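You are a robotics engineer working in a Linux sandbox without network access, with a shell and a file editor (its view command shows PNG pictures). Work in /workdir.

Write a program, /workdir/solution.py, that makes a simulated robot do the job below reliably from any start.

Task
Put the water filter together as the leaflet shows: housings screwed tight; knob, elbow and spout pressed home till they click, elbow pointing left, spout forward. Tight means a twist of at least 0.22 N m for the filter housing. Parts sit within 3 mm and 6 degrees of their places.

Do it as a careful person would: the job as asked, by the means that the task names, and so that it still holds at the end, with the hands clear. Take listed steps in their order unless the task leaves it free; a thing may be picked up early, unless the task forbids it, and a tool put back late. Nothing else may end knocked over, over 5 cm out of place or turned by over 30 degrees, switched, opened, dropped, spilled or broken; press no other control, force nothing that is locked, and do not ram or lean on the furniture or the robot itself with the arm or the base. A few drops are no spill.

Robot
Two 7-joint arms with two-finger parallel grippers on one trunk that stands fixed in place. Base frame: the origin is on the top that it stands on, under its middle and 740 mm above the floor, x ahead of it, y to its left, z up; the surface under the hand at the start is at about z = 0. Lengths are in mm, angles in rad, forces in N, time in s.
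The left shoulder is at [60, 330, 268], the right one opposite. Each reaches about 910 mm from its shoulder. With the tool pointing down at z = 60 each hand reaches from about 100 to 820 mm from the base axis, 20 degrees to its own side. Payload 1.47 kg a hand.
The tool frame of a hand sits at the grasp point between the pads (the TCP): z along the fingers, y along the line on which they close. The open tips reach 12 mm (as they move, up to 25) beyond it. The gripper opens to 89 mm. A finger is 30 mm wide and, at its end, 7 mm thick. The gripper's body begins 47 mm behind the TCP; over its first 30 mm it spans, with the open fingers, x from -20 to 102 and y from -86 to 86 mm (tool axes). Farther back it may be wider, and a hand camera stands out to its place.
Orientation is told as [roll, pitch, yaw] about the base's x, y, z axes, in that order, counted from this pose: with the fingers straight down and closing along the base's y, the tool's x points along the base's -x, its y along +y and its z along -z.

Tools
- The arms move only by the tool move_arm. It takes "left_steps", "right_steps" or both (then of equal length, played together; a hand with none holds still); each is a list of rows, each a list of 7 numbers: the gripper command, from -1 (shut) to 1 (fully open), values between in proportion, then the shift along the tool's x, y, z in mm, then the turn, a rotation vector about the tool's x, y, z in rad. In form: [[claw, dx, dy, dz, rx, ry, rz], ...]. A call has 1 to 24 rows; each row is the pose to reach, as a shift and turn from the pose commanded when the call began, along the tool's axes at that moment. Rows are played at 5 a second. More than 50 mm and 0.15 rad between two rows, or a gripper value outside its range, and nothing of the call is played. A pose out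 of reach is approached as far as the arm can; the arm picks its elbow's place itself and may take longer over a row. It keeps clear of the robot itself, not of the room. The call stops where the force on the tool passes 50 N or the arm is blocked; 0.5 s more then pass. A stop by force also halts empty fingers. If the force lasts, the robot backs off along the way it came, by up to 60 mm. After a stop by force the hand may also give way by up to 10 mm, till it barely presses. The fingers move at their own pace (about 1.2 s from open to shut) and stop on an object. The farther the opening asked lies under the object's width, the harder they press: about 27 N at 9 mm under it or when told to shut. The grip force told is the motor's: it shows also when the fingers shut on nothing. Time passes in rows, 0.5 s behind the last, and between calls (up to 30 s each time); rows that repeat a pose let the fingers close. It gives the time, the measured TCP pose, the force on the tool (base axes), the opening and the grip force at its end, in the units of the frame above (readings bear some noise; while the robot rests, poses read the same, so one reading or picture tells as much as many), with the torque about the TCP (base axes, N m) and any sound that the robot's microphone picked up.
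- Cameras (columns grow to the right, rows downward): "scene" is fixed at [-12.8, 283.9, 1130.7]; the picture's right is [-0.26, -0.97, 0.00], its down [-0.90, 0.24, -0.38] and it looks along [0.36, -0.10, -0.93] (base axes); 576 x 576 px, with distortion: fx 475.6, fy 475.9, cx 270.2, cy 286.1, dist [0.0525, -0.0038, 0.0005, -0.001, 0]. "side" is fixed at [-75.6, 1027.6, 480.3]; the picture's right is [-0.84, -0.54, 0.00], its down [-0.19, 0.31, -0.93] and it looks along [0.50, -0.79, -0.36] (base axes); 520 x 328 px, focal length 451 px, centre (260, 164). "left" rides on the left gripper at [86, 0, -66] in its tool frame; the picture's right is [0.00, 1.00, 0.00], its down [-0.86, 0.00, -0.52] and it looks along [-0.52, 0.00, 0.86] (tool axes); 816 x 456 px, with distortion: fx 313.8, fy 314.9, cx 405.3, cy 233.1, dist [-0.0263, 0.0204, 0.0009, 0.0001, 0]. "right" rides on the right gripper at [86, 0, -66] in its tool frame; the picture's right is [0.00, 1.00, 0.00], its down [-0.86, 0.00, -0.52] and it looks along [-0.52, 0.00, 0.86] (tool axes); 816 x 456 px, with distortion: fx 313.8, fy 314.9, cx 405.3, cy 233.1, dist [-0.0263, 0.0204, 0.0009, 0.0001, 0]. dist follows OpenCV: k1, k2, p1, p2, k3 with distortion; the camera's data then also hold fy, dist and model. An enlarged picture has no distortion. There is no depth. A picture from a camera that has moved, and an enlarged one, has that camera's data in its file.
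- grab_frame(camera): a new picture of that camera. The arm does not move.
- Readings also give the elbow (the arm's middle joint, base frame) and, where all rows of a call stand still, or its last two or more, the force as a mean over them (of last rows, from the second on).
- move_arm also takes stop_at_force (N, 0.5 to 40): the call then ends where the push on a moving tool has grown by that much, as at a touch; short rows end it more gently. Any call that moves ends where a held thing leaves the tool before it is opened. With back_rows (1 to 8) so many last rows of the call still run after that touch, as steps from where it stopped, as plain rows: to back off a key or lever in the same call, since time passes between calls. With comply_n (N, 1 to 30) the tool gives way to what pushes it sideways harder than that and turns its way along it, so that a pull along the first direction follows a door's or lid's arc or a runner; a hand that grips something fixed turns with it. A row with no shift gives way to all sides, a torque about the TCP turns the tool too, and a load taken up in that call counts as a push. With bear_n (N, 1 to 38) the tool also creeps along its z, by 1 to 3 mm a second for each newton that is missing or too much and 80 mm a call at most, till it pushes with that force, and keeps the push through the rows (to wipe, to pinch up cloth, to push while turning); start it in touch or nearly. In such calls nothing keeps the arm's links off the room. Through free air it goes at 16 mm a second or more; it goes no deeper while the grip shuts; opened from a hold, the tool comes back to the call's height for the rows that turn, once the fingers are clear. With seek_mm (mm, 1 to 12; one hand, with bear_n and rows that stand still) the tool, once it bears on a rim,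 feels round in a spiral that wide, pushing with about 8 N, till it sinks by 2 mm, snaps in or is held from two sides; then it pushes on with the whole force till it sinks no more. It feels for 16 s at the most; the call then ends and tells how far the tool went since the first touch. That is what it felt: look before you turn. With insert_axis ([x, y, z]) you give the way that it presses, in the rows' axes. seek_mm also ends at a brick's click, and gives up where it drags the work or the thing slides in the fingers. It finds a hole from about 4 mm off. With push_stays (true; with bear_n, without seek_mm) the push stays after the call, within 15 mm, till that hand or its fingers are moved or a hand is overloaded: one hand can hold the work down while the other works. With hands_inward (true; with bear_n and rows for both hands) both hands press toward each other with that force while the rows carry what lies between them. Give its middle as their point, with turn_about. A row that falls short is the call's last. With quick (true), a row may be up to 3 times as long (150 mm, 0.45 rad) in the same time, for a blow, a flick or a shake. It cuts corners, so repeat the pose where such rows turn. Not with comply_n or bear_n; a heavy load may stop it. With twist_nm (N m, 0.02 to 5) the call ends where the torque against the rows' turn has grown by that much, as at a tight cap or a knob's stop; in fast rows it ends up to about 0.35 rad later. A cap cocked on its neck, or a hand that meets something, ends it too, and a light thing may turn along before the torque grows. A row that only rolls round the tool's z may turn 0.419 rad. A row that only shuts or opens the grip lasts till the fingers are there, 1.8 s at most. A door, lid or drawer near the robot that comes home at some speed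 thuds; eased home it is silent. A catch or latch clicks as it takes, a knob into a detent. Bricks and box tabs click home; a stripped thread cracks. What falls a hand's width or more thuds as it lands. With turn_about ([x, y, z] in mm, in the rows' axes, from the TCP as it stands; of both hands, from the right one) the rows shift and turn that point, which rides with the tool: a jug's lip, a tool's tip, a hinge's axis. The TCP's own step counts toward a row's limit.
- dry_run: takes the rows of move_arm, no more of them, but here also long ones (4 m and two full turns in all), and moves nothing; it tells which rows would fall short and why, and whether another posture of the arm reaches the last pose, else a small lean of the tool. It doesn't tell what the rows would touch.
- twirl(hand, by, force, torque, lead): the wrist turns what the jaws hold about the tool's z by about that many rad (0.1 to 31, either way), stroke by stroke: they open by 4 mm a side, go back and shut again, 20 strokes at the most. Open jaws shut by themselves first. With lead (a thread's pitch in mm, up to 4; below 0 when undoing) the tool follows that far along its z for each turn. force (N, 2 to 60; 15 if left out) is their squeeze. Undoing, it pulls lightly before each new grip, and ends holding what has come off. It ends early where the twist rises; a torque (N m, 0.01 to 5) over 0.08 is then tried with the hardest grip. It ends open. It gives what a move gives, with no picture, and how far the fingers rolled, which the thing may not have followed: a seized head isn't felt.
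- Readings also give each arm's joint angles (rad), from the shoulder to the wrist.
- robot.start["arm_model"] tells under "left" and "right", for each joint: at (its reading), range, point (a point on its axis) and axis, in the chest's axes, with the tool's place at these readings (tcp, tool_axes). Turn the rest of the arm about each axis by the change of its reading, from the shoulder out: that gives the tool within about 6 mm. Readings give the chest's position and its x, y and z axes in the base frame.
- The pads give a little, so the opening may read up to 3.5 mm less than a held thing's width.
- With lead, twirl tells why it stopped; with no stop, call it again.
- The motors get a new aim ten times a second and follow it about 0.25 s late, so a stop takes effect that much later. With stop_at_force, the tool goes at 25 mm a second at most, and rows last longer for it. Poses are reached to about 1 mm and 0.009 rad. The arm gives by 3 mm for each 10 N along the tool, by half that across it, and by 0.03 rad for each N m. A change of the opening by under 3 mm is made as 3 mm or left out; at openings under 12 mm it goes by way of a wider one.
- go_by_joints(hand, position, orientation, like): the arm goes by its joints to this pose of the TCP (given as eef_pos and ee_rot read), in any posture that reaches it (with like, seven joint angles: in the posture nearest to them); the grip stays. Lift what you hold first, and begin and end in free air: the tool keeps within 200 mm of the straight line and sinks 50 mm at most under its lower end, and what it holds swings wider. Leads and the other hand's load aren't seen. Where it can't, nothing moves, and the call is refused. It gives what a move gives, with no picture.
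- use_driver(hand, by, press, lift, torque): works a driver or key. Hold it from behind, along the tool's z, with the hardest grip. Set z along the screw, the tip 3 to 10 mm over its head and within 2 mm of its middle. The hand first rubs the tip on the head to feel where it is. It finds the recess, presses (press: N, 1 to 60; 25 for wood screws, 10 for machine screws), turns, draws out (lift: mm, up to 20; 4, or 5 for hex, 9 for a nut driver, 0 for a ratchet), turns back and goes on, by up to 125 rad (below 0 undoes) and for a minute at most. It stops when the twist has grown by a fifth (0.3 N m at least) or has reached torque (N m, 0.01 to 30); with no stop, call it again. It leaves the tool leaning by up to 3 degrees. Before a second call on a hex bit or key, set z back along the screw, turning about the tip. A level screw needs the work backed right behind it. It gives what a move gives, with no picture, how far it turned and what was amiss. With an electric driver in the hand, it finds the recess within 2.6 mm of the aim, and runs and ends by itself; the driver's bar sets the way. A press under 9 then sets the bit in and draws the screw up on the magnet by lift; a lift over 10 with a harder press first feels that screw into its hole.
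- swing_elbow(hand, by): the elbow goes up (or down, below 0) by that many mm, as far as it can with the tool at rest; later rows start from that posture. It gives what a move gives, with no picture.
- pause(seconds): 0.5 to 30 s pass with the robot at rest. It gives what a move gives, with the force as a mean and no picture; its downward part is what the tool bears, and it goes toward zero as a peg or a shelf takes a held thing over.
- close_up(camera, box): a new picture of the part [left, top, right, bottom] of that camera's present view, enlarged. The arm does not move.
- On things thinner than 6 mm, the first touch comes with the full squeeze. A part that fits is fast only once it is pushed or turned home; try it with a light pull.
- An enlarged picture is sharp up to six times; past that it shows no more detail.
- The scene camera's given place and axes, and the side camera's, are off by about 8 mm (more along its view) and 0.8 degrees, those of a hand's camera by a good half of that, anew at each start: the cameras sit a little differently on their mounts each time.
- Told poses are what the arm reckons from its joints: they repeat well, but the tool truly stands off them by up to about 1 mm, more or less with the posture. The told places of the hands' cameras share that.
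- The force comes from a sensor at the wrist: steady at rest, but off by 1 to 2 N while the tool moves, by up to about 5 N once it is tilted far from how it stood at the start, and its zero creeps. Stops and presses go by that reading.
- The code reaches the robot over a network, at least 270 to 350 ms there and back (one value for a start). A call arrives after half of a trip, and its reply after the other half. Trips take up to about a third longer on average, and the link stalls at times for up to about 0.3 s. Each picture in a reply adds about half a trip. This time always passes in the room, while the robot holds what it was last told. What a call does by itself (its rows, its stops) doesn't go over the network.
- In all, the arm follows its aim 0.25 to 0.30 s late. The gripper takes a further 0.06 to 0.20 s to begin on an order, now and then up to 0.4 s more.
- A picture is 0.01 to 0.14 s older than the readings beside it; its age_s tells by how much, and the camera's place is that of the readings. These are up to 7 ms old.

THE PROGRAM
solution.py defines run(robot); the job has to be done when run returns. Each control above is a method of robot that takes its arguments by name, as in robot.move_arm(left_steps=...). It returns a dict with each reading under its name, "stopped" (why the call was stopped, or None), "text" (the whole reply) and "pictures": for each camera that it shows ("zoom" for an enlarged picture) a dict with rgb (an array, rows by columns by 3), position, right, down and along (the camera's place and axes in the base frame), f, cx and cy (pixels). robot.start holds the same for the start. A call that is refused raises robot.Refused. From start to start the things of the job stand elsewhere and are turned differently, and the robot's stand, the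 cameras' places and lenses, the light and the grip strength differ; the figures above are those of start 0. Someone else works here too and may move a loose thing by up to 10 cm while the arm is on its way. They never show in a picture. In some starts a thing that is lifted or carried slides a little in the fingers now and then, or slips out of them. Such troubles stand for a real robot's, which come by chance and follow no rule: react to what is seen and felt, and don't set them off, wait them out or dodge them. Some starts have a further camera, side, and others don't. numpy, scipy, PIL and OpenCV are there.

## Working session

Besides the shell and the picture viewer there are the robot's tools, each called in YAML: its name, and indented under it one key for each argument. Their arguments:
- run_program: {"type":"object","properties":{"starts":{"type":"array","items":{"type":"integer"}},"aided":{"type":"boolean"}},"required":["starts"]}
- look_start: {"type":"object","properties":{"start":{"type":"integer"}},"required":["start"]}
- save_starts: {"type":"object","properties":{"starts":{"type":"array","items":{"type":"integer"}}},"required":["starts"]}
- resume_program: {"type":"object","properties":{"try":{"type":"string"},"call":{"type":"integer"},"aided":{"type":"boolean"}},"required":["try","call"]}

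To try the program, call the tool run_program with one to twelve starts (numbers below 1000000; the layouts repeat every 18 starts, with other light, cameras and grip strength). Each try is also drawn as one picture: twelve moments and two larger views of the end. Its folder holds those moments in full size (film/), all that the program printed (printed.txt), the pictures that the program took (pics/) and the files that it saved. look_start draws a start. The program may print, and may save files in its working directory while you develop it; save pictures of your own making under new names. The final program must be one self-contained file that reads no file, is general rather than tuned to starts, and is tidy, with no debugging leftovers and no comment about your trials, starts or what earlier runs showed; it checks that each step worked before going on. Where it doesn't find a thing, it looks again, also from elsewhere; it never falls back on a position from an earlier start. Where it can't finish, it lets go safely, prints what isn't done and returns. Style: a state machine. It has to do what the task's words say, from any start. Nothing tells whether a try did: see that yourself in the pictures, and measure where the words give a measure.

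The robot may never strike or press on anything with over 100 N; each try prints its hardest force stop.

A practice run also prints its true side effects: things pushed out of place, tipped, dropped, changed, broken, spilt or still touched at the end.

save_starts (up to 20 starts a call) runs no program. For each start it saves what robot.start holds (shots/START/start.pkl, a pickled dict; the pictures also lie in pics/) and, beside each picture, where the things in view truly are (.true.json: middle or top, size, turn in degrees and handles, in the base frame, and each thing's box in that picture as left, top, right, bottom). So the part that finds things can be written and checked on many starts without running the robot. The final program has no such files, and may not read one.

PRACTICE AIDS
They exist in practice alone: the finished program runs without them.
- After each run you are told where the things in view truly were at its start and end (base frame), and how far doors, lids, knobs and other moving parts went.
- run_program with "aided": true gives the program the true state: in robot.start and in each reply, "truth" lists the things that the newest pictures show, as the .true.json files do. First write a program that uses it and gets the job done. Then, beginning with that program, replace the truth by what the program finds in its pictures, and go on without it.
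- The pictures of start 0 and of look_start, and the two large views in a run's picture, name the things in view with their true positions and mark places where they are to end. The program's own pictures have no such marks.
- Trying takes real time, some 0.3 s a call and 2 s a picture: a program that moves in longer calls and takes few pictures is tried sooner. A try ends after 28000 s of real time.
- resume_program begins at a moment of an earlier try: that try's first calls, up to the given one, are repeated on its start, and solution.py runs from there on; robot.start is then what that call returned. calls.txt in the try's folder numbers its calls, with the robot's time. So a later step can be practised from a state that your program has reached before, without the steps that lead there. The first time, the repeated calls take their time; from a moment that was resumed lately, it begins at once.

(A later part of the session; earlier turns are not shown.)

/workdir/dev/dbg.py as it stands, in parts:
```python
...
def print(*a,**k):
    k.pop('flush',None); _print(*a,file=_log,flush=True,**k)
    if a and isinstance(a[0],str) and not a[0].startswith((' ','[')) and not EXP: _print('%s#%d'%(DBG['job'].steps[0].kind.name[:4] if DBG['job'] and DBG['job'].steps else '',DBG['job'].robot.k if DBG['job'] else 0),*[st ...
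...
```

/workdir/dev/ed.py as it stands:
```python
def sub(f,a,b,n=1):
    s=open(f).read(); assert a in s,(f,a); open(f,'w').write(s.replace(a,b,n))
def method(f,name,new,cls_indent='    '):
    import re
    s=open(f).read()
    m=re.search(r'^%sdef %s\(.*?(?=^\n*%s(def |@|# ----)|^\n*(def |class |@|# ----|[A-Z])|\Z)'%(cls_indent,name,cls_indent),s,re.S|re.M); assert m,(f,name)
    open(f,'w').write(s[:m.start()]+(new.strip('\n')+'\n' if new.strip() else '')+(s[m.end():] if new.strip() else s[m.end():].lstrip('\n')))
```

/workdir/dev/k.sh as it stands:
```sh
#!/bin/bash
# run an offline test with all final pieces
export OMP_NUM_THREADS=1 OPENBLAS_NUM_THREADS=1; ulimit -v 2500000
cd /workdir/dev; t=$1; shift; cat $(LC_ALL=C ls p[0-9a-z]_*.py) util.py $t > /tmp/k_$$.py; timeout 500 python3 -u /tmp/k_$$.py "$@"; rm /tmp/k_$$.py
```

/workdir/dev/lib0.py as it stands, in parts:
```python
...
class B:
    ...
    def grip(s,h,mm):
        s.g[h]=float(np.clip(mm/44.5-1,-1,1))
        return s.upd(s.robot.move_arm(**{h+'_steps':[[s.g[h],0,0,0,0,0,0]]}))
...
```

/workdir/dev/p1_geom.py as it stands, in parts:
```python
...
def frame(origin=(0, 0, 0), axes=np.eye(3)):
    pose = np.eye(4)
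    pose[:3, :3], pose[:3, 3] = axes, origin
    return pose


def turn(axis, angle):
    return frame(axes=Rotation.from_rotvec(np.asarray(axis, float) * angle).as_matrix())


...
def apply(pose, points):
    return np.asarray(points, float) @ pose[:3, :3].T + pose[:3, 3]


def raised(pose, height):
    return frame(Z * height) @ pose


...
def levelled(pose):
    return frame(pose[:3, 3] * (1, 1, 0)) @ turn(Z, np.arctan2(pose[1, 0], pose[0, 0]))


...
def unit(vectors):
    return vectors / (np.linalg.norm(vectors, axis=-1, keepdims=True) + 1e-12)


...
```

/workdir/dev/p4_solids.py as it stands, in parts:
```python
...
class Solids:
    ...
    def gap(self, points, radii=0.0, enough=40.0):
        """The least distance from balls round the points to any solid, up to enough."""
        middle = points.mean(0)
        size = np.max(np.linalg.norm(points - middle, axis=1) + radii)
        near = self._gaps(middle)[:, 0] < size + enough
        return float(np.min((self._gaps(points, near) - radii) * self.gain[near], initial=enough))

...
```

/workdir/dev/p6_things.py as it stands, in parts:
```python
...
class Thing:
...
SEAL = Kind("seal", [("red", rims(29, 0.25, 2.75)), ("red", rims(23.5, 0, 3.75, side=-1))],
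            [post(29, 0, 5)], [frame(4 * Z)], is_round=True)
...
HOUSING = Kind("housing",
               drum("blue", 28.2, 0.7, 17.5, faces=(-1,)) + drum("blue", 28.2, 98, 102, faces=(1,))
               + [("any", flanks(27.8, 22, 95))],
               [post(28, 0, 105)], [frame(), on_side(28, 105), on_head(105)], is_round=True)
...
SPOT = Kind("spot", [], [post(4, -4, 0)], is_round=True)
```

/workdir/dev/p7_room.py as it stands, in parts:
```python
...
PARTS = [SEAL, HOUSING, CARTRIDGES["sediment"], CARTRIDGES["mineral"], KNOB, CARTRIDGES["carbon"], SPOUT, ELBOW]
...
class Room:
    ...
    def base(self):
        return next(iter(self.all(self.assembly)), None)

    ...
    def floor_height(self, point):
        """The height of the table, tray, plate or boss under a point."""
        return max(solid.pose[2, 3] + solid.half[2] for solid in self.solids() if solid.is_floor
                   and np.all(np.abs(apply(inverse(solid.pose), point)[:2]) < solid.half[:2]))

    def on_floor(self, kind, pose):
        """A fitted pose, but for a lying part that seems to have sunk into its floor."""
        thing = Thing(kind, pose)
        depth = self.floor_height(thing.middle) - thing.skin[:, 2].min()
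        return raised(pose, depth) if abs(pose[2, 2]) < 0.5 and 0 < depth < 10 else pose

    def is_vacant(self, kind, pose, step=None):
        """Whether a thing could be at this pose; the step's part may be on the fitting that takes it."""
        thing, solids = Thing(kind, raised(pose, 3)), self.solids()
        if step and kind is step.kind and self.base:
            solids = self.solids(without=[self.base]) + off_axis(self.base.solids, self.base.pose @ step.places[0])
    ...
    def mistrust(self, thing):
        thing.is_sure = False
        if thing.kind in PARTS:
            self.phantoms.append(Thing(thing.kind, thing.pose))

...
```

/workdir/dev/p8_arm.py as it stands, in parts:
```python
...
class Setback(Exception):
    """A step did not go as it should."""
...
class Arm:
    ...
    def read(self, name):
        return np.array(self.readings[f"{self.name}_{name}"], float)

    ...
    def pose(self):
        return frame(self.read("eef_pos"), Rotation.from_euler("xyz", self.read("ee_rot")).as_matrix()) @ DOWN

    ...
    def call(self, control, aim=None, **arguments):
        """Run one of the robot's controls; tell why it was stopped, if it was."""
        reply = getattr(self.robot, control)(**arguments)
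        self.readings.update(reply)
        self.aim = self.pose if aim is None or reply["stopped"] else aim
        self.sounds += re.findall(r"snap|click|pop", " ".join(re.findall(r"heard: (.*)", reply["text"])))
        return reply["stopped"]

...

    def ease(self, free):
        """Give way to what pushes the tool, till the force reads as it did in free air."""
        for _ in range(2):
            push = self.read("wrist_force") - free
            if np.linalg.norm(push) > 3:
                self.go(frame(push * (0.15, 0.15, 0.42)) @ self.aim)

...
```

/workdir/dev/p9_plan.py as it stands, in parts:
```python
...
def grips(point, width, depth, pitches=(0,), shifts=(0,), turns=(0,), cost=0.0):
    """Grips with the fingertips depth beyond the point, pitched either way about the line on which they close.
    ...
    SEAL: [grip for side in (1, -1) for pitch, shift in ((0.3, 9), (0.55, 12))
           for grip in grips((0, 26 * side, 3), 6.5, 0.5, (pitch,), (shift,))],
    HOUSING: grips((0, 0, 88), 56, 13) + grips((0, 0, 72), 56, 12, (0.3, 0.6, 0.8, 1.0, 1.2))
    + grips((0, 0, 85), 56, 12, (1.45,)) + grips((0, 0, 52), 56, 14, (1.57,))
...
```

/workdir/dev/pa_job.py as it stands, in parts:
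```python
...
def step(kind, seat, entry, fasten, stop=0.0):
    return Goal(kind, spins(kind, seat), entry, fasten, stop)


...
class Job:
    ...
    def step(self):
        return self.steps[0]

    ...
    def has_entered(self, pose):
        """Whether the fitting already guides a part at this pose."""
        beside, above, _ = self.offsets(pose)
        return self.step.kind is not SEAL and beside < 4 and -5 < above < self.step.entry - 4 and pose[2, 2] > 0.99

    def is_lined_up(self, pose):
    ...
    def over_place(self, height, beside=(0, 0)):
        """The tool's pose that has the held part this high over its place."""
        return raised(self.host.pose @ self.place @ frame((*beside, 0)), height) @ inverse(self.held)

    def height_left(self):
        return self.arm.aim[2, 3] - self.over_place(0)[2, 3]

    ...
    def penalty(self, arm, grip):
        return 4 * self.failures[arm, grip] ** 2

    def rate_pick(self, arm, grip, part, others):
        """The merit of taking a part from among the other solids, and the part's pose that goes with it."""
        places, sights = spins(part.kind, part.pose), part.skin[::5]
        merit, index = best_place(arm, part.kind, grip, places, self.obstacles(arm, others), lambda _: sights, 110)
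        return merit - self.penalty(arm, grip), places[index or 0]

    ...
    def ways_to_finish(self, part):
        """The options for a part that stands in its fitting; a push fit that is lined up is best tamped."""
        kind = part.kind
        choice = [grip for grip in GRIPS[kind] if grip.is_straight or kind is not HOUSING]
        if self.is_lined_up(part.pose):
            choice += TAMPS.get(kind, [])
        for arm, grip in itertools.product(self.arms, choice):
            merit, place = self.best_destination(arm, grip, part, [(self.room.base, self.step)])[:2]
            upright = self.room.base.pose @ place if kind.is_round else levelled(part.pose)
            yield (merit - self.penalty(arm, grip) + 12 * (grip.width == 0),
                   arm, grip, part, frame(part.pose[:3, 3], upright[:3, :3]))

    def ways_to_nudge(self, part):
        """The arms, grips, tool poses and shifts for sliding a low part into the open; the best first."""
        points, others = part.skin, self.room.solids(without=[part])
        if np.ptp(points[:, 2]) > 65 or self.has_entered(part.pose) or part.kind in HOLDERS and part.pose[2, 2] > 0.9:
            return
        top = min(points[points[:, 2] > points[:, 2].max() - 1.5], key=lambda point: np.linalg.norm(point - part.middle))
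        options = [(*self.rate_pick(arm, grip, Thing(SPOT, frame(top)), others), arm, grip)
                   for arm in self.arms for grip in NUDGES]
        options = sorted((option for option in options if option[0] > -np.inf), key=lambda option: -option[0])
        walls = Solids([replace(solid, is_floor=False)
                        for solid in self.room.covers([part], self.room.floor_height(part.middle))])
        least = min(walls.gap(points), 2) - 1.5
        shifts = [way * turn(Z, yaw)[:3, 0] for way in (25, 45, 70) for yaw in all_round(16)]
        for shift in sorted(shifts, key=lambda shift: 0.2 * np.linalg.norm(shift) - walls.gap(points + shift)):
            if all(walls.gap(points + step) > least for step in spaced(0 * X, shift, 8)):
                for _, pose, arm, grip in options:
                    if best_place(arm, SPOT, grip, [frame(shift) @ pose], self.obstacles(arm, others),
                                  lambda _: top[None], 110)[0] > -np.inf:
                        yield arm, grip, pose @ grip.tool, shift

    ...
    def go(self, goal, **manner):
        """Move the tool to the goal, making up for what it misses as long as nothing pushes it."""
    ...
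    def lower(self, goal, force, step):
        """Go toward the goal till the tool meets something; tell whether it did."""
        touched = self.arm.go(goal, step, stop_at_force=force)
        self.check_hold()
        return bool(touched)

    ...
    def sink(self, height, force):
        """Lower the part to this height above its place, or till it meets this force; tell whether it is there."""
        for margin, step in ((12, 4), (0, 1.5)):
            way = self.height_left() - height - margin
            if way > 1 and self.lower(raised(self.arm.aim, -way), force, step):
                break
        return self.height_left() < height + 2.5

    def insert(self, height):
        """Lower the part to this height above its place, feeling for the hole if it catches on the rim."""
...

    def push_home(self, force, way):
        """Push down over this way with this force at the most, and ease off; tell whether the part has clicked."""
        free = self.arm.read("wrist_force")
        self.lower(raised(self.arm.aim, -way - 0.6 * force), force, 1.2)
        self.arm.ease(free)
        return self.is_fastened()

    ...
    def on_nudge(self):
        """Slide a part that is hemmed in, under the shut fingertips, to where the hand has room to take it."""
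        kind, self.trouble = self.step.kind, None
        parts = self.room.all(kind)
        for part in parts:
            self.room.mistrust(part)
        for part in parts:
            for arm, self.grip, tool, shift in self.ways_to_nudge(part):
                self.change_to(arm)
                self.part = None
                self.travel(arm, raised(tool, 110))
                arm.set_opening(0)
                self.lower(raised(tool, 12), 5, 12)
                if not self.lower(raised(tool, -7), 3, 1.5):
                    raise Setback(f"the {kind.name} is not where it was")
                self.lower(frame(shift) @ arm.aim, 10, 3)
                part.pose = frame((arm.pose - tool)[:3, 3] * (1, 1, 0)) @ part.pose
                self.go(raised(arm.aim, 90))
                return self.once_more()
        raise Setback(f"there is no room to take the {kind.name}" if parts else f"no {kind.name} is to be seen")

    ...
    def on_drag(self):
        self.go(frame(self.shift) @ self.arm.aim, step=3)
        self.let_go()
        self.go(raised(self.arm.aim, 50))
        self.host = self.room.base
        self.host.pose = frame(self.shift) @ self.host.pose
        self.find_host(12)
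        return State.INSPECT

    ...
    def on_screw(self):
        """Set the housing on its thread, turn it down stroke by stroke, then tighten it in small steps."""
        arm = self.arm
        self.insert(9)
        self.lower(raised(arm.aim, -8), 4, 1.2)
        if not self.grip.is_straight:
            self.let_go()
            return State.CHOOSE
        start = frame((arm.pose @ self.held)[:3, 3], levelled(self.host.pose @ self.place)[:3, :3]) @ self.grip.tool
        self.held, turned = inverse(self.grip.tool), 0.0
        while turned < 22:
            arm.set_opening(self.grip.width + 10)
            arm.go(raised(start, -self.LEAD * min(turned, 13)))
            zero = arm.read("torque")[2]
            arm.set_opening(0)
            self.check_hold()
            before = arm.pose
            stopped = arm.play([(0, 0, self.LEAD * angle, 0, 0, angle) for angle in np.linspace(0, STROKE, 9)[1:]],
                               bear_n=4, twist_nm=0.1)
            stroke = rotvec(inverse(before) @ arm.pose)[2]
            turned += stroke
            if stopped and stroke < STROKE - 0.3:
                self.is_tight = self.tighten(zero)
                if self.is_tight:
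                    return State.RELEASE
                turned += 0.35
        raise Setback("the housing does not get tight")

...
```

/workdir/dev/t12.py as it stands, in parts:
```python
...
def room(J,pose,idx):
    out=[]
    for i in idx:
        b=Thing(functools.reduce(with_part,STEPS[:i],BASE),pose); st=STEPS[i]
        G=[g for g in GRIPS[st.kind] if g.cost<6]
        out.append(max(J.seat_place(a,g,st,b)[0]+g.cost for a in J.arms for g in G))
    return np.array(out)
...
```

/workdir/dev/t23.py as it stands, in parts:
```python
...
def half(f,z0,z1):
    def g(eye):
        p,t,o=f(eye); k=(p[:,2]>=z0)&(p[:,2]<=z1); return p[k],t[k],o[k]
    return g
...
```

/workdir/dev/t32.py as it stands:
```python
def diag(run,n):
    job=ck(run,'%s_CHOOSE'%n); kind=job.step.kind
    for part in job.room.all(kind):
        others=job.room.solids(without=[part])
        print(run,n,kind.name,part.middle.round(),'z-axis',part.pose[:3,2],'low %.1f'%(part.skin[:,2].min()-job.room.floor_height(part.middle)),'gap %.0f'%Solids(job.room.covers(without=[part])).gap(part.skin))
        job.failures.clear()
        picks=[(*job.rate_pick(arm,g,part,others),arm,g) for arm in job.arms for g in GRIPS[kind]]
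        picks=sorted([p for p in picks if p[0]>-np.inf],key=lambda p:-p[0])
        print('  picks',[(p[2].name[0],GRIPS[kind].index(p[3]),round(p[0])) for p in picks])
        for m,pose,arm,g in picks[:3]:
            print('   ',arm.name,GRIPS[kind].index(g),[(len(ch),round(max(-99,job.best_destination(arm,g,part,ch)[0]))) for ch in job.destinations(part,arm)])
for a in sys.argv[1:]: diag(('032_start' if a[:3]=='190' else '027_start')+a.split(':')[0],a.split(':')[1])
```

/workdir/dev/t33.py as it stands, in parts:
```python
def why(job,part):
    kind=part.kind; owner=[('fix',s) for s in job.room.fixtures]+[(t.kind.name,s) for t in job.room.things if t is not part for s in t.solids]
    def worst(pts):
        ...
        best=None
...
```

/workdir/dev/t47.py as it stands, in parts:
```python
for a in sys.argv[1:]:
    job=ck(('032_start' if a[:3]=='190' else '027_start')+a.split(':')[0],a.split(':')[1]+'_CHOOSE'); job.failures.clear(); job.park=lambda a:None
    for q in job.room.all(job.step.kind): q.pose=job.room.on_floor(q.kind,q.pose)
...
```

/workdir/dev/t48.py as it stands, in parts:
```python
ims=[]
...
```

```bash
cd /workdir/dev; cat > t49.py <<'E'
for run in sorted(glob.glob('/workdir/runs/03[4]_start*')+glob.glob('/workdir/runs/029_start*')):
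    L=open(run+'/log.txt').read().split('\n')
    for i,l in enumerate(L):
        if 'SCREW' in l and l.startswith('['):
            j=next(k for k in range(i+1,len(L)) if L[k].startswith('['))
            if 'CHOOSE' not in L[j]: continue
            cost=[x for x in L[:i] if 'chose' in x][-1].split('cost')[1].split()[0]
            F=[re.search(r'at \[(.*?)\].*F(\[.*?\])',x) for x in L[i+1:j] if 'move_arm' in x]
            z=re.search(r'housing \[(.*?)\]',L[j+1]); fs=[x for x in L[j+2:j+6] if 'fit' in x]
            print(run[-12:],l.split()[0],'c',cost,'z',z and z[1].split()[2],[(f[1].split()[2],f[2]) for f in F[1:]],[re.sub(r'.*find_again (m\S+) n\d+ moved (\[.*?\]) (\[.*?\]).*',r'\1 \2 \3',x) for x in fs[:2]])
E
./k.sh t49.py | tr -d "'" | sed 's/  */ /g' | cut -c1-230
```

```text
029_start180 [771 c 6.0 z 43.3 [(124.9, [-0.1 0.7 -0.2]), (123.4, [-1.7 0.1 1.9])] [m0.60 [-0.1 1.1 -0.7] [ 0.5 0.2 -0. ], m0.62 [0. 0.2 0.5] [-0.1 0. 0. ]]
029_start181 [371 c 3.0 z 43. [(125.8, [-2.4 1.1 -1. ]), (123.2, [-4.1 1.3 1. ])] [m0.67 [ 0.4 0.6 -0.8] [ 0.7 -0.2 -0. ], m0.64 [ 0. -0.2 0.5] [-0. -0. -0.]]
029_start181 [559 c 8.0 z 42.9 [(124.3, [-3. 1.2 -2.2]), (121.2, [-0.7 2.9 -4.4])] [m0.56 [-0.1 0.4 -0.7] [ 0.7 -0.4 0. ], m0.63 [-0.3 -0.4 0.7] [-0.1 0. -0. ]]
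029_start184 [761 c 8.0 z 42.7 [(124.5, [-0.2 -0.2 -0.5]), (121., [-2.8 -2.3 2.1])] [m0.61 [-0. -1.2 0.1] [ 0.6 -0.2 -0. ], m0.64 [-0. -0.1 0.1] [-0.1 0.1 0. ]]
029_start185 [487 c 3.0 z 47.6 [(127.8, [ 2.2 -0.2 -0.3]), (127.8, [ 1. -0.3 2. ]), (127.8, [ 1.8 0. -0.2])] [m0.38 [ 2.4 0.1 -1.3] [ 0.2 0.6 -0. ], m0.62 [-2. 0.2 -3.1] [-0. -0.9 -0. ]]
029_start185 [688 c 8.0 z 42.5 [(123.9, [ 2.1 0. -2. ]), (120.9, [ 5.9 0. -3.8])] [m0.62 [ 0.3 0.2 -0.3] [ 0.1 -0.6 0. ], m0.54 [-0.1 0.2 0.2] [0.1 0.1 0. ]]
029_start188 [432 c 3.0 z 43.7 [(129., [ 0.1 0.4 -1. ]), (127.3, [ 0.4 0.4 -2.2])] [m0.60 [ 0.5 0.2 -0.5] [ 0.1 -0.5 0. ], m0.53 [ 0.5 -0.1 -1.6] [-0.2 -0.1 -0. ]]
029_start188 [574 c 3.0 z 43.2 [(126.4, [-0.2 0.5 -1. ]), (124.6, [0.3 0.4 0.2])] [m0.55 [-0.3 -0.5 -0.5] [-0.2 0.4 0. ], m0.64 [-0.2 0.2 0.7] [-0.1 -0. 0. ]]
029_start189 [462 c 3.0 z 42.9 [(127.7, [ 0.9 0.1 -0.8]), (123.9, [0.4 0.2 0.1])] [m0.58 [-0.1 0.9 0.1] [ 0.1 -0.3 -0. ], m0.66 [-0.2 -0.3 0.1] [0. 0.2 0. ]]
029_start189 [706 c 3.0 z 43.2 [(125.7, [ 0.3 0.3 -0.3]), (124., [ 0.5 -0.3 0.4])] [m0.60 [-1.3 0.1 -0.4] [ 0.7 -0.3 0. ], m0.66 [-0.2 -0.3 0.1] [-0.1 0.2 0. ]]
029_start190 [367 c 3.0 z 43.6 [(126.4, [ 0.1 -0.3 -1. ]), (123.7, [ 1.2 0.6 -3.2])] [m0.63 [-0.1 -0.5 -1.1] [-0.7 -0.2 0. ], m0.65 [0.2 0.5 0. ] [ 0.1 0.1 -0. ]]
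029_start190 [459 c 3.0 z 43.5 [(125.8, [ 0.9 -0.2 -0.8]), (124., [ 3. 1. -3.1])] [m0.63 [ 0.4 0.4 -1.4] [ 0.7 -0.7 0. ], m0.63 [-0.3 0.1 0.6] [-0.1 0.2 0. ]]
029_start190 [557 c 8.0 z 43.1 [(123.1, [ 0.2 0.1 -0.6]), (121.1, [ 1.7 2.2 -0.2])] [m0.58 [ 0.6 0. -0.7] [ 0.6 -0.4 0. ], m0.61 [-0.5 -0. 0.2] [-0. 0.1 0. ]]
029_start192 [485 c 3.0 z 43.1 [(126.1, [-0.2 0.6 -0.2]), (123.2, [-0.8 -0.2 0.7])] [m0.53 [ 0.3 -0.3 0. ] [ 0.4 -0.5 -0. ], m0.62 [ 0.1 -0.3 0.2] [-0. 0.2 0. ]]
029_start192 [621 c 12.0 z 43.3 [(122.5, [-0.1 1.3 -0.4]), (119.2, [ 0. 1.4 -0.3])] [m0.47 [ 1.2 -0.6 -0.3] [ 0.2 -0.4 -0. ], m0.61 [-0.4 0.1 0.2] [-0. 0.2 0. ]]
029_start194 [507 c 3.0 z 43.4 [(126.7, [-0.7 0.1 -0.7]), (124.1, [-1. 0. -0.4])] [m0.53 [ 0.3 1.6 -0.4] [ 0.4 -0.3 0. ], m0.63 [ 0.2 -0.3 -0. ] [0. 0.2 0. ]]
029_start194 [604 c 3.0 z 43.2 [(126.5, [-0.5 0.5 -0.5]), (124.7, [-2. 1.4 -0.5])] [m0.54 [ 0.1 0.2 -0.9] [-0.6 0.1 0. ], m0.66 [0.3 0.4 0.2] [ 0.1 -0. 0. ]]
029_start196 [552 c 3.0 z 42.9 [(127.2, [ 0.4 -0.7 -0.8]), (123.9, [-0.2 -0.8 0.3])] [m0.48 [-0.2 -0.8 -0.3] [-0.1 -0.6 -0. ], m0.64 [-0.2 0.1 0.2] [0.3 0.4 0. ]]
029_start196 [670 c 14.5 z 45.1 [(133.8, [ 0.7 0.5 -0.5]), (133.2, [ 0.9 -0.7 0.1])] [m0.37 [-1.2 2.7 -0.6] [ 0.1 -0.1 -0. ], m0.65 [-0.7 -0.5 -1.5] [ 0.1 -0.4 -0. ]]
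029_start197 [644 c 8.0 z 45.9 [(124.4, [ 0.7 -0.5 2.7]), (124.2, [1.4 0. 1.9])] [m0.43 [-1.9 -0.6 -0.7] [ 0.4 -0.5 0. ], m0.63 [-0.1 -0.6 -1.4] [0.1 0.2 0. ]]
034_start360 [541 c 6.0 z 43.3 [(123.8, [-0.3 -0.5 -0.1]), (122.8, [-1. -1.2 1. ])] [m0.59 [-0.4 0.7 -0.8] [ 0.9 0.3 -0. ], m0.61 [ 0.2 -0. 0.2] [-0.2 0. 0. ]]
034_start361 [364 c 3.0 z 43.1 [(126.9, [ 0.1 -0.4 0.1]), (123.6, [ 1.1 0.7 -2.2])] [m0.66 [-0.2 0.2 -0.9] [ 0.6 -0.4 -0. ], m0.69 [0.1 0.1 0.4] [0. 0.1 0. ]]
034_start361 [539 c 8.0 z 42.7 [(123.2, [ 0.3 0. -0.3]), (120., [-0.2 -0.2 0.9])] [m0.55 [ 0.3 0.5 -0.5] [ 0.7 -0.2 0. ], m0.61 [-0.2 -0.3 0.6] [-0.1 0.1 0. ]]
034_start362 [528 c 14.5 z 43.2 [(132.4, [-0.1 0.3 -1. ]), (129.8, [-0.3 -0.3 -0.4])] [m0.63 [-0.4 0.4 -1.2] [ 0.3 -0.4 0. ], m0.67 [ 0.1 -0. 0.6] [-0.2 0.1 -0. ]]
034_start363 [577 c 6.0 z 43.4 [(126.4, [ 1.3 -0.4 -1.5]), (123.6, [ 1.3 0. -0.6])] [m0.57 [ 0.9 -0.2 -0.1] [ 0.5 -0.5 -0. ], m0.63 [-0.2 0. 0.3] [-0.1 0.2 0. ]]
034_start364 [460 c 3.0 z 43.8 [(127., [ 0.1 -0.9 -1.1]), (124.7, [-0.1 -1.5 -0.6])] [m0.66 [-0. 0.5 -0.1] [ 0.4 -0.1 -0. ], m0.66 [ 0.1 -0.4 0.2] [-0.1 0. 0. ]]
034_start364 [580 c 8.0 z 43.5 [(124.4, [ 0.6 -0.4 -1.9]), (121.5, [-0.3 -1. -1.1])] [m0.62 [-0.5 0.5 -0. ] [ 0.4 -0.1 -0. ], m0.65 [ 0. -0.2 0.1] [-0.2 0. 0. ]]
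034_start365 [527 c 8.0 z 46.2 [(124.4, [-1.5 0.5 3. ]), (124.4, [-0.8 0.1 1.1])] [m0.19 [ 4.1 3.3 -0.2] [-0.3 0.1 -0. ]]
034_start366 [634 c 8.0 z 43.6 [(123.6, [-0.2 -0.7 -0.4]), (121.6, [-3.2 1.5 0.9])] [m0.54 [ 0.3 0.9 -1.5] [ 0.5 -0.6 -0. ], m0.66 [-0.1 -0.1 0.7] [-0.2 0.2 0. ]]
034_start367 [483 c 3.0 z 43.4 [(126., [ 0.4 -0.1 -1.4]), (123.3, [ 0.2 -0.3 -0.8])] [m0.54 [-0.2 1.1 -1.1] [ 0.3 -0.4 0. ], m0.64 [-0.1 -0.6 0.1] [-0. 0.1 0. ]]
034_start367 [577 c 6.0 z 42.8 [(125.6, [0.3 0.3 0.1]), (122.6, [-0.8 -0.1 0.1])] [m0.51 [ 0.1 -0.4 -0.8] [-1. 0.3 0. ], m0.60 [0.3 0.4 0.2] [ 0.1 -0. -0. ]]
034_start370 [360 c 3.0 z 43.3 [(127., [-0.5 0.1 -2. ]), (123.7, [ 1.7 0.6 -4.5])] [m0.68 [ 0.1 -0.2 -1.2] [-0.4 -0.3 0. ], m0.66 [-0. 0.2 0.3] [ 0.1 0. -0. ]]
034_start370 [454 c 3.0 z 43.2 [(127.3, [-0.6 -0.1 -2.2]), (124.4, [-0.7 0.5 -2.1])] [m0.65 [ 0.4 0.4 -1.2] [ 0.5 -0.3 0. ], m0.65 [0. 0.1 0.6] [-0.1 0. -0. ]]
034_start370 [547 c 8.0 z 46.5 [(124.8, [-0.3 -0.8 0.5]), (124.8, [-0.2 -0.6 -0.6])] [m0.12 [-2. -3.2 0. ] [ 0.5 0.2 -0. ]]
034_start373 [563 c 6.0 z 43. [(125.1, [0.4 0.3 0.2]), (123.2, [-1. 0.8 0.6])] [m0.60 [-0.1 -0.3 -1.1] [ 0.7 -0.4 0. ], m0.63 [-0.1 -0.2 0.7] [-0.1 0.1 0. ]]
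034_start374 [468 c 3.0 z 43.5 [(126.6, [ 0.7 0.1 -1. ]), (123.7, [ 0.2 -1.1 0. ])] [m0.56 [0.2 0.1 0. ] [ 0.2 -0.4 0. ], m0.64 [-0.3 -0.4 0.1] [-0.1 0.2 0. ]]
034_start374 [566 c 3.0 z 42.9 [(128.8, [ 0.8 0.4 -1.7]), (125.3, [ 0.6 0. -0.5])] [m0.58 [-0.3 -1.2 -0.2] [-0.5 0. 0. ], m0.63 [-0.1 0. 0.5] [ 0.1 0.2 -0. ]]
```

```bash
cd /workdir/dev; awk '/^\[12[0-9] /{p=1} /^\[22[0-9] /{exit} p' ../runs/034_start371/log.txt | grep -v "found \(hous\|spout\|elbow\|holder\|base\)" | cut -c1-175 | head -60; grep -n "closely\|found seal" ../runs/034_start371/log.txt | tail -14 | cut -c1-150
```

```text
[127 t237 cpu68] GRIP right seal
     #129 move_arm {'stop_at_force': 6} at [265.9  76.1  40.5] op 20.9 F[-0.4  0.3  0. ] T[-0.08, -0.03, 0.03]  
[132 t245 cpu68] CARRY right seal
     #134 go_by_joints {} at [370.4 -87.9 155.7] op 0.0 F[ 3.  -4.4 -0.3] T[0.33, 0.22, -0.15] stopped (right hand): the held thing left the tool; the commanded pose 
carry: stopped (right hand): the held thing left the tool; the commanded pose is now the measured one
[134 t248 cpu69] RECOVER right seal
[138 t254 cpu69] SURVEY right seal
     survey 2 3 views
     found seal [353.5 100.9   9.8] [-0.5  0.  -0. ] True 
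     found seal [309.3 -26.6   2.2] [0.  0.2 0. ] True 
     found sediment cartridge [355.3  -9.4   1.2] [ 0.  0. -0.] True 
     found mineral cartridge [255.1 -11.5   1.5] [-0.4  0.2 -0.1] True 
     found carbon cartridge [126.5  29.5   0.6] [ 0.1 -0.2 -0. ] True 
[148 t270 cpu70] MAKE_ROOM right seal
[148 t270 cpu70] INSPECT right seal
[148 t270 cpu70] CHOOSE right seal
     chose right seal [353.5 100.9   9.8] [ -0.5  -0.2 -30. ] grip cost 5.699999999999999 rise 19.0
[148 t270 cpu75] APPROACH right seal
     fit 15 find_again m0.74 n78 moved [ 1.1 -0.7  1.4] [-0.1 -0.2  0. ] -> [354.6 100.2  13.7] [ -0.5  -0.4 -30. ]
     fit 16 find_again m0.68 n65 moved [ 0.  -0.   0.4] [ 0.2  0.4 -0. ] -> [354.6 100.2  14.1] [ -0.5   0.  -30. ]
[155 t287 cpu76] GRIP right seal
     #157 move_arm {'stop_at_force': 6} at [342.4  77.6  41. ] op 20.2 F[-0.7  0.4 -0.1] T[-0.07, -0.13, 0.01]  
[160 t295 cpu76] CARRY right seal
     to base [ 365.9 -211.5   30.1] [ -0.2  -0.2 -68.4]
[162 t300 cpu76] ALIGN right seal
     fit 17 find_again m0.64 n223 moved [-1.1  1.8 -0.8] [ 0.1  0.2 -0. ] -> [ 437.2 -256.5   -0.8] [ -0.    0.2 -23.5]
     fit 18 fit_held m0.66 n58 moved [-0.7  1.5 -0.2] [-1.2 -1.3  0. ] -> [ 341.3 -218.8  118.6] [  0.7  -1.7 -68.5]
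     #167 move_arm {'stop_at_force': 6} at [ 342.2 -223.1  101.4] op 5.0 F[-0.5  0.1  0.1] T[-0.03, -0.07, 0.02]  
     fit 19 find_again m0.63 n264 moved [ 0.2 -0.5 -1. ] [ 0.   0.2 -0. ] -> [ 437.4 -257.    -1. ] [ -0.    0.2 -23.5]
     fit 20 fit_held m0.64 n55 moved [ 0.   0.1 -0.1] [ 0.1 -0.1 -0. ] -> [ 340.4 -219.4   75.6] [ -0.1   0.2 -68.5]
     #172 move_arm {'stop_at_force': 6} at [ 342.6 -224.4   94.5] op 5.0 F[-0.9  0.1  0.1] T[-0.03, -0.12, 0.03]  
[172 t312 cpu76] DROP right seal
     #173 move_arm {'stop_at_force': 4} at [ 342.6 -224.4   74.3] op 5.0 F[-0.9  0.4 -0.1] T[-0.09, -0.15, 0.03]  
     #178 move_arm {'stop_at_force': 14} at [ 366.9 -214.4   66.3] op 51.8 F[-1.1  0.4 -0.2] T[-0.08, -0.18, 0.05]  
[178 t324 cpu76] RELEASE right seal
[180 t327 cpu76] VERIFY right seal
     fit 21 find_again m0.73 n314 moved [ 0.2  0.1 -0.8] [-0.   0.   0.1] -> [ 437.6 -256.9   -0.8] [ -0.    0.  -23.4]
     fit 22 on_verify m0.76 n53 moved [-0.2  0.2  0.6] [-0.7 -0.1  0. ] -> [ 365.  -210.    34.3] [ -0.2  -0.6 -68.4]
[184 t330 cpu77] INSPECT right seal
[184 t330 cpu77] CHOOSE right seal
     chose right seal [153.4  99.2  10.1] [  -0.    -0.1 -135. ] grip cost 5.699999999999999 rise 19.0
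[184 t330 cpu79] APPROACH right seal
     fit 23 find_again m0.82 n85 moved [ 1.1 -1.5  1. ] [-0.   0.4 -0. ] -> [154.5  97.8  13.6] [  -0.3   -0.4 -135. ]
     fit 24 find_again m0.64 n62 moved [-0.3 -0.3  0.7] [ 0.1 -0.4 -0. ] -> [154.2  97.4  14.3] [  -0.1    0.  -135. ]
[191 t344 cpu80] GRIP right seal
     #193 move_arm {'stop_at_force': 6} at [171.3  77.6  39.7] op 20.2 F[-0.7 -0.1  0.2] T[-0.02, -0.09, 0.01]  
[196 t352 cpu80] CARRY right seal
     to base [ 443.2 -244.    31.2] [  -0.    -0.  -113.4]
[199 t359 cpu80] ALIGN right seal
     fit 25 find_again m0.76 n404 moved [-0.3 -0.2 -1. ] [ 0.1 -0.  -0.1] -> [ 437.3 -257.1   -1. ] [  0.1   0.  -23.5]
     fit 26 fit_held m0.67 n61 moved [0.4 1.  1. ] [-0.9  0.4 -0. ] -> [ 467.8 -253.6  120. ] [   0.3   -1.  -113.5]
     #204 move_arm {'stop_at_force': 6} at [ 465.2 -257.2  101.2] op 6.1 F[-0.7  0.1 -0.3] T[-0.06, -0.09, 0.03]  
     fit 27 find_again m0.72 n253 moved [-0.3 -0.2 -0.6] [ 0.1  0.  -0. ] -> [ 437.  -257.3   -0.6] [  0.    0.1 -23.5]
     fit 28 fit_held m0.66 n60 moved [ 0.   0.1 -0. ] [ 0.1 -0.2 -0. ] -> [ 466.2 -254.3   76.5] [   0.     0.1 -113.5]
     #209 move_arm {'stop_at_force': 6} at [ 465.2 -257.7   92.9] op 6.1 F[-0.6  0.2 -0.1] T[-0.06, -0.07, 0.04]  
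[209 t371 cpu81] DROP right seal
     #210 move_arm {'stop_at_force': 4} at [ 465.1 -257.8   73.3] op 6.1 F[-0.8  0.   0.8] T[-0.02, -0.1, 0.04] stopped in row 11 (right hand): the force on the tool changed b
     #215 move_arm {'stop_at_force': 14} at [ 441.8 -247.3   65.2] op 51.8 F[-1.  -0.4 -0.1] T[0.01, -0.13, 0.03]  
[215 t384 cpu81] RELEASE right seal
[217 t386 cpu81] VERIFY right seal
11:     found seal [354.9 100.    9. ] [-0.6 -0.  -0. ] True 
12:     found seal [254.2  99.1   8.5] [-0.2  0.2 -0. ] True 
13:     found seal [153.4  99.2  10.1] [-0.1  0.1 -0. ] True 
27:     closely 3 knob True [ 196.7 -622.     6. ] [ 0.   0.1 -0. ] -> [ 197.1 -618.6    3.2] [ 0.3 -0.3 -0. ] 
68:     found seal [353.5 100.9   9.8] [-0.5  0.  -0. ] True 
69:     found seal [309.3 -26.6   2.2] [0.  0.2 0. ] True 
130:     found seal [310.4 -27.1   1.5] [-0.2 -0.1  0. ] True 
148:     found seal [310.2 -26.5   1.8] [-0.2 -0.1  0. ] True 
166:     found seal [310.6 -27.5   1.6] [-0.2 -0.3  0. ] True 
184:     found seal [310.7 -27.2   2.6] [-0.2 -0.2  0. ] True 
201:     closely 31 seal True [293.5 -44.9   2.6] [-0.2 -0.2  0. ] -> [308.9 -25.9   5.1] [-0.6  0.9 -0. ] 
```

View /workdir/runs/034_start371/film.png

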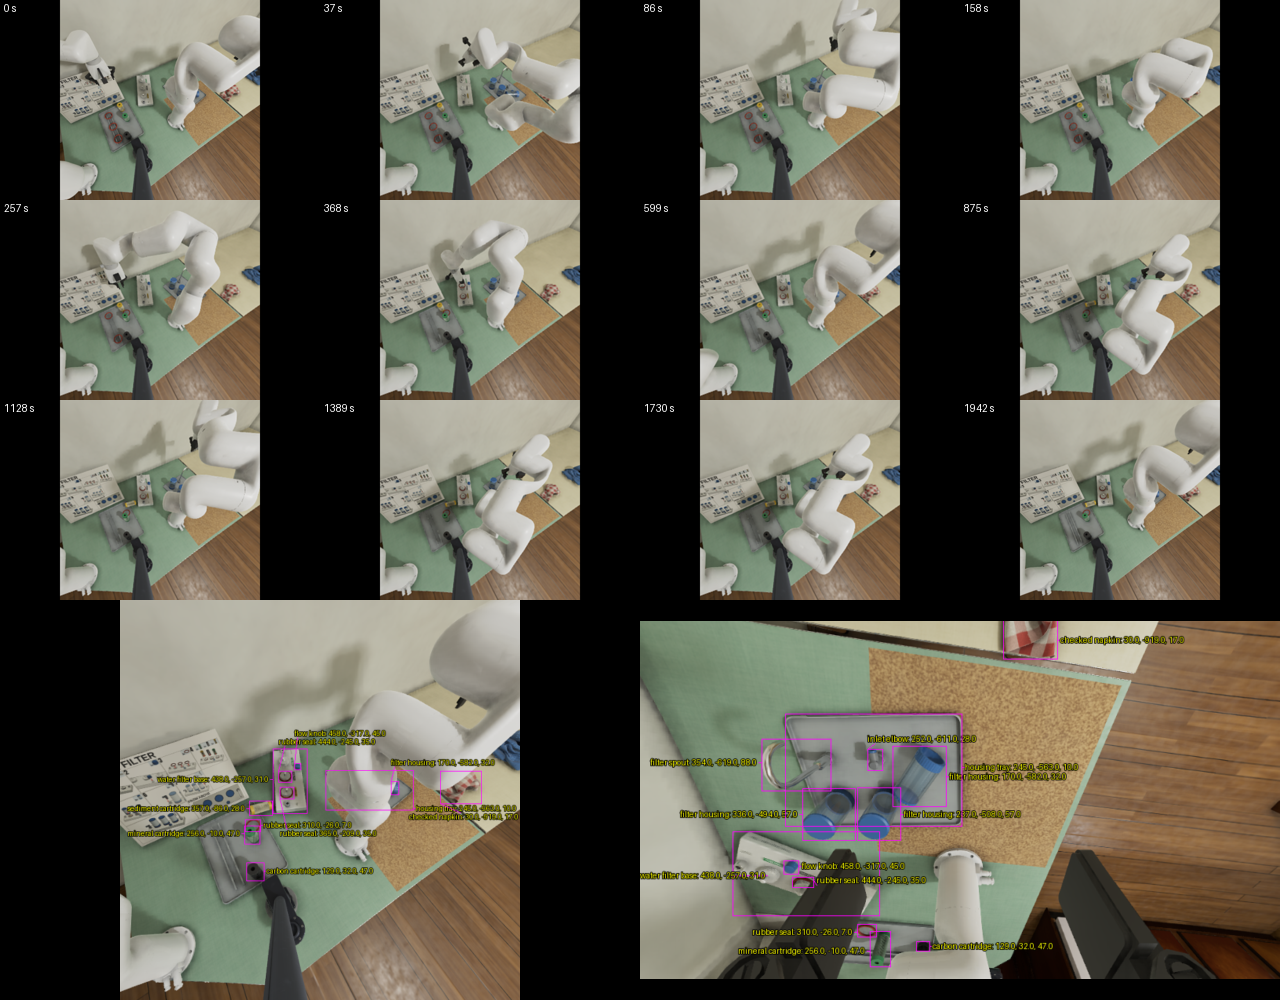

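```bash
cd /workdir/dev; sed -n '185,235p' ../runs/034_start371/log.txt | grep -v "found \(hous\|spout\|elbow\|holder\|base\)" | cut -c1-175; sed -i "s/('032_start' if a\[:3\]=='190' else '027_start')+a.split(':')\[0\]/'034_start'+a.split(':')[0]/" t32.py t33.py t47.py t48.py; ./k.sh t33.py 371:221 | cut -c1-170
```

```text
     found sediment cartridge [355.3 -11.9   0.6] [-1.2  0.3 -0.2] True 
     found mineral cartridge [257.2 -13.1   1.7] [-1.1 -0.7  0.1] True 
     found carbon cartridge [129.3  31.7   3.1] [ 0.9 -0.1  0.1] True 
[382 t709 cpu186] MAKE_ROOM right seal
[382 t709 cpu186] INSPECT right seal
[382 t709 cpu186] CHOOSE right seal
[382 t709 cpu186] NUDGE right seal
     #386 move_arm {'stop_at_force': 5} at [311.  -28.8  44.8] op 0.0 F[-0.1 -0.1 -0.4] T[0.05, -0.03, 0.01]  
     #387 move_arm {'stop_at_force': 3} at [311.6 -28.8  37.5] op 0.0 F[-0.5 -0.3  0.9] T[0.03, -0.07, -0.01] stopped in row 8 (right hand): the force on the tool changed by a
     #388 move_arm {'stop_at_force': 10} at [293.5 -46.3  37.5] op 0.0 F[ 0.1 -0.1 -0.3] T[0.04, -0.01, 0.02]  
[389 t756 cpu187] INSPECT right seal
     closely 31 seal True [293.5 -44.9   2.6] [-0.2 -0.2  0. ] -> [308.9 -25.9   5.1] [-0.6  0.9 -0. ] 
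[402 t775 cpu188] CHOOSE right seal
[402 t775 cpu189] NUDGE right seal
nudge: there is no room to take the seal
[402 t775 cpu190] RECOVER right seal
[403 t779 cpu190] SURVEY right seal
     survey 7 12 views
     found sediment cartridge [360.8 -45.9  34.8] [-176.    80.5   89.2] False 
     found mineral cartridge [257.4 -12.6   2.1] [-1.5 -0.8  0.1] True 
     found carbon cartridge [129.4  31.3   3.5] [0.8 0.1 0.1] True 
     survey 8 22 views
     found sediment cartridge [361.1 -45.8  34.9] [-176.1   80.3   88.9] False 
     found mineral cartridge [257.5 -11.7   2.2] [-0.7 -0.4  0.1] True 
     found carbon cartridge [128.8  30.9   1.2] [-0.  -0.1  0.1] True 
[477 t926 cpu303] MAKE_ROOM right seal
[477 t926 cpu303] INSPECT right seal
[477 t926 cpu303] CHOOSE right seal
[477 t926 cpu303] NUDGE right seal
nudge: no seal is to be seen
[477 t926 cpu303] RECOVER right seal
[477 t926 cpu303] SURVEY right seal
     survey 9 12 views
seal [309. -27.   5.] [('tray', [257.0, 46.0, 6.0]), ('sediment cartridge', [355.0, -9.0, 44.0]), ('mineral cartridge', [255.0, -11.0, 44.0])]
   0 down 0.96 (-12.4, 'tray') (-12.4, 'tray') [0.51 0.64]
   1 down 0.96 (-12.5, 'tray') (-12.5, 'tray') [0.6 0.6]
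   2 down 0.85 (-13.1, 'mineral cartridge') (-12.1, 'tray') [0.46 0.55]
   3 down 0.85 (-13.9, 'mineral cartridge') (-12.1, 'tray') [0.67 0.47]
   4 down 0.96 (-12.5, 'tray') (-12.5, 'tray') [0.6 0.6]
   5 down 0.96 (-12.4, 'tray') (-12.4, 'tray') [0.2  0.68]
   6 down 0.85 (-13.9, 'mineral cartridge') (-12.1, 'tray') [0.67 0.47]
   7 down 0.85 (-13.1, 'mineral cartridge') (-12.1, 'tray') [0.46 0.71]
```

```bash
cd /workdir/runs; for f in 0{24,27,29,34}_start*/log.txt; do awk -v f=$f '/^\[/{s=$0} /held thing left the tool/&&/#/{print f, s, $0} /is not in the fingers/{print f, s, $0}' $f; done | cut -c1-200 | sed 's/  */ /g' | cut -c1-150; for s in 363 366 373; do echo == $s; grep -B3 -A1 "not where it was" 034_start$s/log.txt | cut -c1-160; done
```

```text
024_start19/log.txt [188 t332 cpu56] GRIP right seal grip: the seal is not in the fingers
024_start25/log.txt [171 t307 cpu51] GRIP left seal #176 move_arm {} at [455. 400.8 95.4] op 0.0 F[-0.2 0.5 0.4] T[-0.09, -0.03, 0.0] stopped in row 2
024_start32/log.txt [229 t396 cpu75] CARRY left seal #230 go_by_joints {} at [391.4 289.9 137.4] op 0.0 F[ 0.1 -0.5 0.5] T[0.04, -0.01, -0.01] stopped
024_start32/log.txt [571 t957 cpu114] SURVEY left housing #575 go_by_joints {} at [296.9 536.7 340.9] op 14.7 F[-1.2 -0.4 0.7] T[0.01, -0.17, -0.05] s
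024_start33/log.txt [130 t251 cpu46] CARRY right seal #131 go_by_joints {} at [435.6 62.5 167. ] op 0.0 F[0.3 0.1 0. ] T[-0.02, 0.04, -0.01] stopped (
027_start178/log.txt [220 t446 cpu68] CARRY left sediment cartridge #221 go_by_joints {} at [523.5 -5.7 160.1] op 0.0 F[ 0.6 1.8 -0.7] T[-0.24, 0.07, 
029_start184/log.txt [399 t714 cpu89] CARRY right housing #400 go_by_joints {} at [501.3 -37.2 272.3] op 27.2 F[-2.8 3.8 1.2] T[-0.37, -0.3, 0.03] sto
029_start185/log.txt [441 t802 cpu78] CARRY right housing #442 go_by_joints {} at [ 479.7 -325.1 247.8] op 25.2 F[1.7 6.5 0.6] T[-0.52, 0.24, -0.01] s
034_start367/log.txt [180 t346 cpu57] CARRY left seal #181 go_by_joints {} at [392.8 428.8 163.9] op 0.0 F[ 0.1 -0.1 -0.9] T[-0.02, 0.0, -0.01] stoppe
034_start371/log.txt [132 t245 cpu68] CARRY right seal #134 go_by_joints {} at [370.4 -87.9 155.7] op 0.0 F[ 3. -4.4 -0.3] T[0.33, 0.22, -0.15] stoppe
== 363
[374 t656 cpu99] APPROACH right housing
     fit 65 find_again m0.46 n71 moved [-0.   0.1  0.3] [0. 0. 0.] -> [ 425.  -288.3   56.4] [  -0.1    0.4 -180. ]
     fit 66 find_again m0.03 n9 moved [-0.   3.1 -0. ] [-0.4  0.1 -0. ] -> [ 425.  -285.3   56.4] [   0.3    0.3 -180. ]
approach: the housing is not where it was
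[381 t672 cpu100] RECOVER right housing
== 366
     #86 move_arm {'stop_at_force': 6} at [ 554.8 -293.2   57.1] op 58.8 F[ 0.2 -0.4  0.1] T[0.05, 0.02, 0.0]  
[87 t166 cpu64] DRAG right knob
     fit 5 find_again m0.29 n155 moved [18.5 -1.9 -0.5] [-0.  -0.1 -0.8] -> [ 498.4 -281.8   -0.5] [   0.     0.1 -173.4]
drag: the base is not where it was
[93 t176 cpu64] RECOVER right knob
--
[103 t191 cpu81] MAKE_ROOM right knob
[103 t191 cpu81] INSPECT right knob
     closely 6 knob False [461.7  94.   16.9] [-179.    90.   -17.1] -> [461.7  94.   16.9] [-179.    90.   -17.1] 
inspect: the knob is not where it was
[117 t238 cpu83] RECOVER left knob
--
[168 t338 cpu105] APPROACH right knob
     fit 8 find_again m0.54 n38 moved [-0.1 -0.3 -0.3] [-0.  0. -0.] -> [ 294.5 -555.6   12.7] [  -0.     1.2 -165. ]
     fit 9 find_again m0.00 n0 moved [0. 0. 0.] [0. 0. 0.] -> [ 294.5 -555.6   12.7] [  -0.     1.2 -165. ]
approach: the knob is not where it was
[175 t350 cpu105] RECOVER right knob
== 373
     fit 84 find_again m0.66 n97 moved [0.4 1.1 0.5] [0.5 0.  0.1] -> [  97.  -550.    28.3] [180.  -89.6 -88.9]
     fit 85 find_again m0.61 n65 moved [-0.1 -0.3  0.4] [ 0.4  0.  -0.4] -> [  96.9 -550.3   28.7] [180.  -89.3 -89.2]
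     fit 86 find_again m0.67 n73 moved [-0.3  2.7 -0.7] [-0.5 -0.   0.3] -> [  96.6 -547.5   27.9] [-0.3 89.7 90.8]
approach: the housing is not where it was
[520 t900 cpu91] RECOVER right housing
```

```bash
cd /workdir/dev; cat > e_tmp.py <<'E'
from ed import *
method('p7_room.py','on_floor','''
    def on_floor(self, kind, pose):
        """A fitted pose; a part that seems to have sunk into its floor is put on top of it."""
        if kind not in PARTS:
            return pose
        points = apply(pose, kind.skin)
        lowest = points[points[:, 2] < points[:, 2].min() + 1.5]
        depth = min(self.floor_height(point) - point[2] for point in lowest[::1 + len(lowest) // 12])
        return raised(pose, depth) if 0 < depth < 10 else pose
''')
sub('p9_plan.py','''           for grip in grips((0, 26 * side, 3), 6.5, 0.5, (pitch,), (shift,))],''',
'''           for grip in grips((0, 26 * side, 3), 6.5, 0.5, (pitch,), (shift,))]
    + grips((0, 25, 3), 7.5, 1.5, cost=14),''')
sub('pa_job.py','''        options = [(*self.rate_pick(arm, grip, Thing(SPOT, frame(top)), others), arm, grip)
''','''        others = [replace(solid, half=solid.half + 4 * (solid.half.min() > 15 and not solid.is_floor)) for solid in others]
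        options = [(*self.rate_pick(arm, grip, Thing(SPOT, frame(top)), others), arm, grip)
''')
sub('pa_job.py','least = min(walls.gap(points), 2) - 1.5','least = min(walls.gap(points), 0) - 2.5')
sub('pa_job.py','''        for part in parts:
            self.room.mistrust(part)
        for part in parts:
''','''        if not parts:
            self.room.phantoms.clear()
        for part in parts:
            self.room.mistrust(part)
        for part in parts:
''')
sub('pa_job.py','''        self.host = self.room.base
        self.host.pose = frame(self.shift) @ self.host.pose
''','''        self.host = self.room.base
''')
sub('pa_job.py','''        return self.step.kind is not SEAL and beside < 4 and -5 < above < self.step.entry - 4 and pose[2, 2] > 0.99
''','''        play, upright = (9, 0.97) if self.step.kind is HOUSING else (4, 0.99)
        return self.step.kind is not SEAL and beside < play and -5 < above < self.step.entry - 4 and pose[2, 2] > upright
''')
sub('pa_job.py','''            upright = self.room.base.pose @ place if kind.is_round else levelled(part.pose)
            yield (merit - self.penalty(arm, grip) + 12 * (grip.width == 0),
                   arm, grip, part, frame(part.pose[:3, 3], upright[:3, :3]))
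''','''            upright = self.room.base.pose @ place if kind.is_round else levelled(part.pose)
            lean = turn(np.cross(upright[:3, 2], part.pose[:3, 2]), kind is HOUSING)
            yield (merit - self.penalty(arm, grip) + 12 * (grip.width == 0),
                   arm, grip, part, frame(part.pose[:3, 3], (lean @ upright)[:3, :3]))
''')
sub('pa_job.py','''    def push_home(self, force, way):''','''    def set_on_thread(self):
        """Lower the housing onto its thread; if it catches on the boss's rim, the torque tells which way to shift it."""
        arm, self.host.pose = self.arm, levelled(self.host.pose)
        if (arm.pose @ self.held)[2, 2] < 0.999 and self.height_left() < 20:
            self.go(raised(arm.aim, 5))
            self.go(self.over_place(14), step=2)
        self.insert(12)
        for _ in range(6):
            self.sink(4, 4)
            if self.height_left() < 8.1:
                return
            mouth = (arm.pose @ self.held)[:3, 3]
            self.go(raised(arm.aim, -1.7))
            pressed = arm.moment(mouth)
            self.go(raised(arm.aim, 4.5))
            self.go(frame(1.3 * unit(np.cross(Z, pressed - arm.moment(mouth)))) @ arm.aim)
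        raise Setback("the housing does not get onto its thread")

    def push_home(self, force, way):''')
sub('pa_job.py','''        self.insert(9)
        self.lower(raised(arm.aim, -8), 4, 1.2)
''','''        self.set_on_thread()
''')
sub('p8_arm.py','''    def ease(self, free):''','''    def moment(self, point):
        """The moment about a point of what acts on the tool at rest, in N mm."""
        self.call("pause", self.aim, seconds=0.5)
        return 1000 * self.read("torque") + np.cross(self.pose[:3, 3] - point, self.read("wrist_force"))

    def ease(self, free):''')
E
python3 e_tmp.py; ./b.sh; ./k.sh t47.py 371:221 371:402; ./k.sh t32.py 371:221 371:402; ls ../runs/034_start365/ck | grep -v '^f' | sort -n | tr '\n' ' ' | cut -c1-3000 | grep -o ' 5[0-6][0-9]_[A-Z_]*' | tr '\n' ' '
```

```text
2426 ../solution.py
371:221 State.APPROACH 1s
    right 8 [ 0. 25.  3.] 14.0
    seal [309. -27.   6.] ('right', 1, array([309., -25.,  34.]), array([ 0., 70.,  0.])) 1s
371:402 State.APPROACH 1s
    right 8 [ 0. 25.  3.] 14.0
    seal [309. -26.   8.] ('right', 1, array([309., -24.,  35.]), array([ 0., 70.,  0.])) 1s
034_start371 221 seal [309. -27.   5.] z-axis [ 0. -0.  1.] low -1.9 gap 1
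  picks []
034_start371 402 seal [309. -26.   8.] z-axis [0.02 0.01 1.  ] low 0.5 gap 1
  picks [('r', 8, 1), ('l', 8, 0)]
    right 8 [(1, 16), (1, 20)]
    left 8 [(1, -99), (1, 20)]
 502_APPROACH  502_CHOOSE  502_INSPECT  510_GRIP  515_CARRY  517_ALIGN  527_SCREW  532_APPROACH  532_CHOOSE  537_RECOVER  537_SURVEY  546_INSPECT  546_MAKE_ROOM  555_APPROACH  555_CHOOSE  559_RECOVER  559_SURVEY  568_INSPECT  568_MAKE_ROOM 
```

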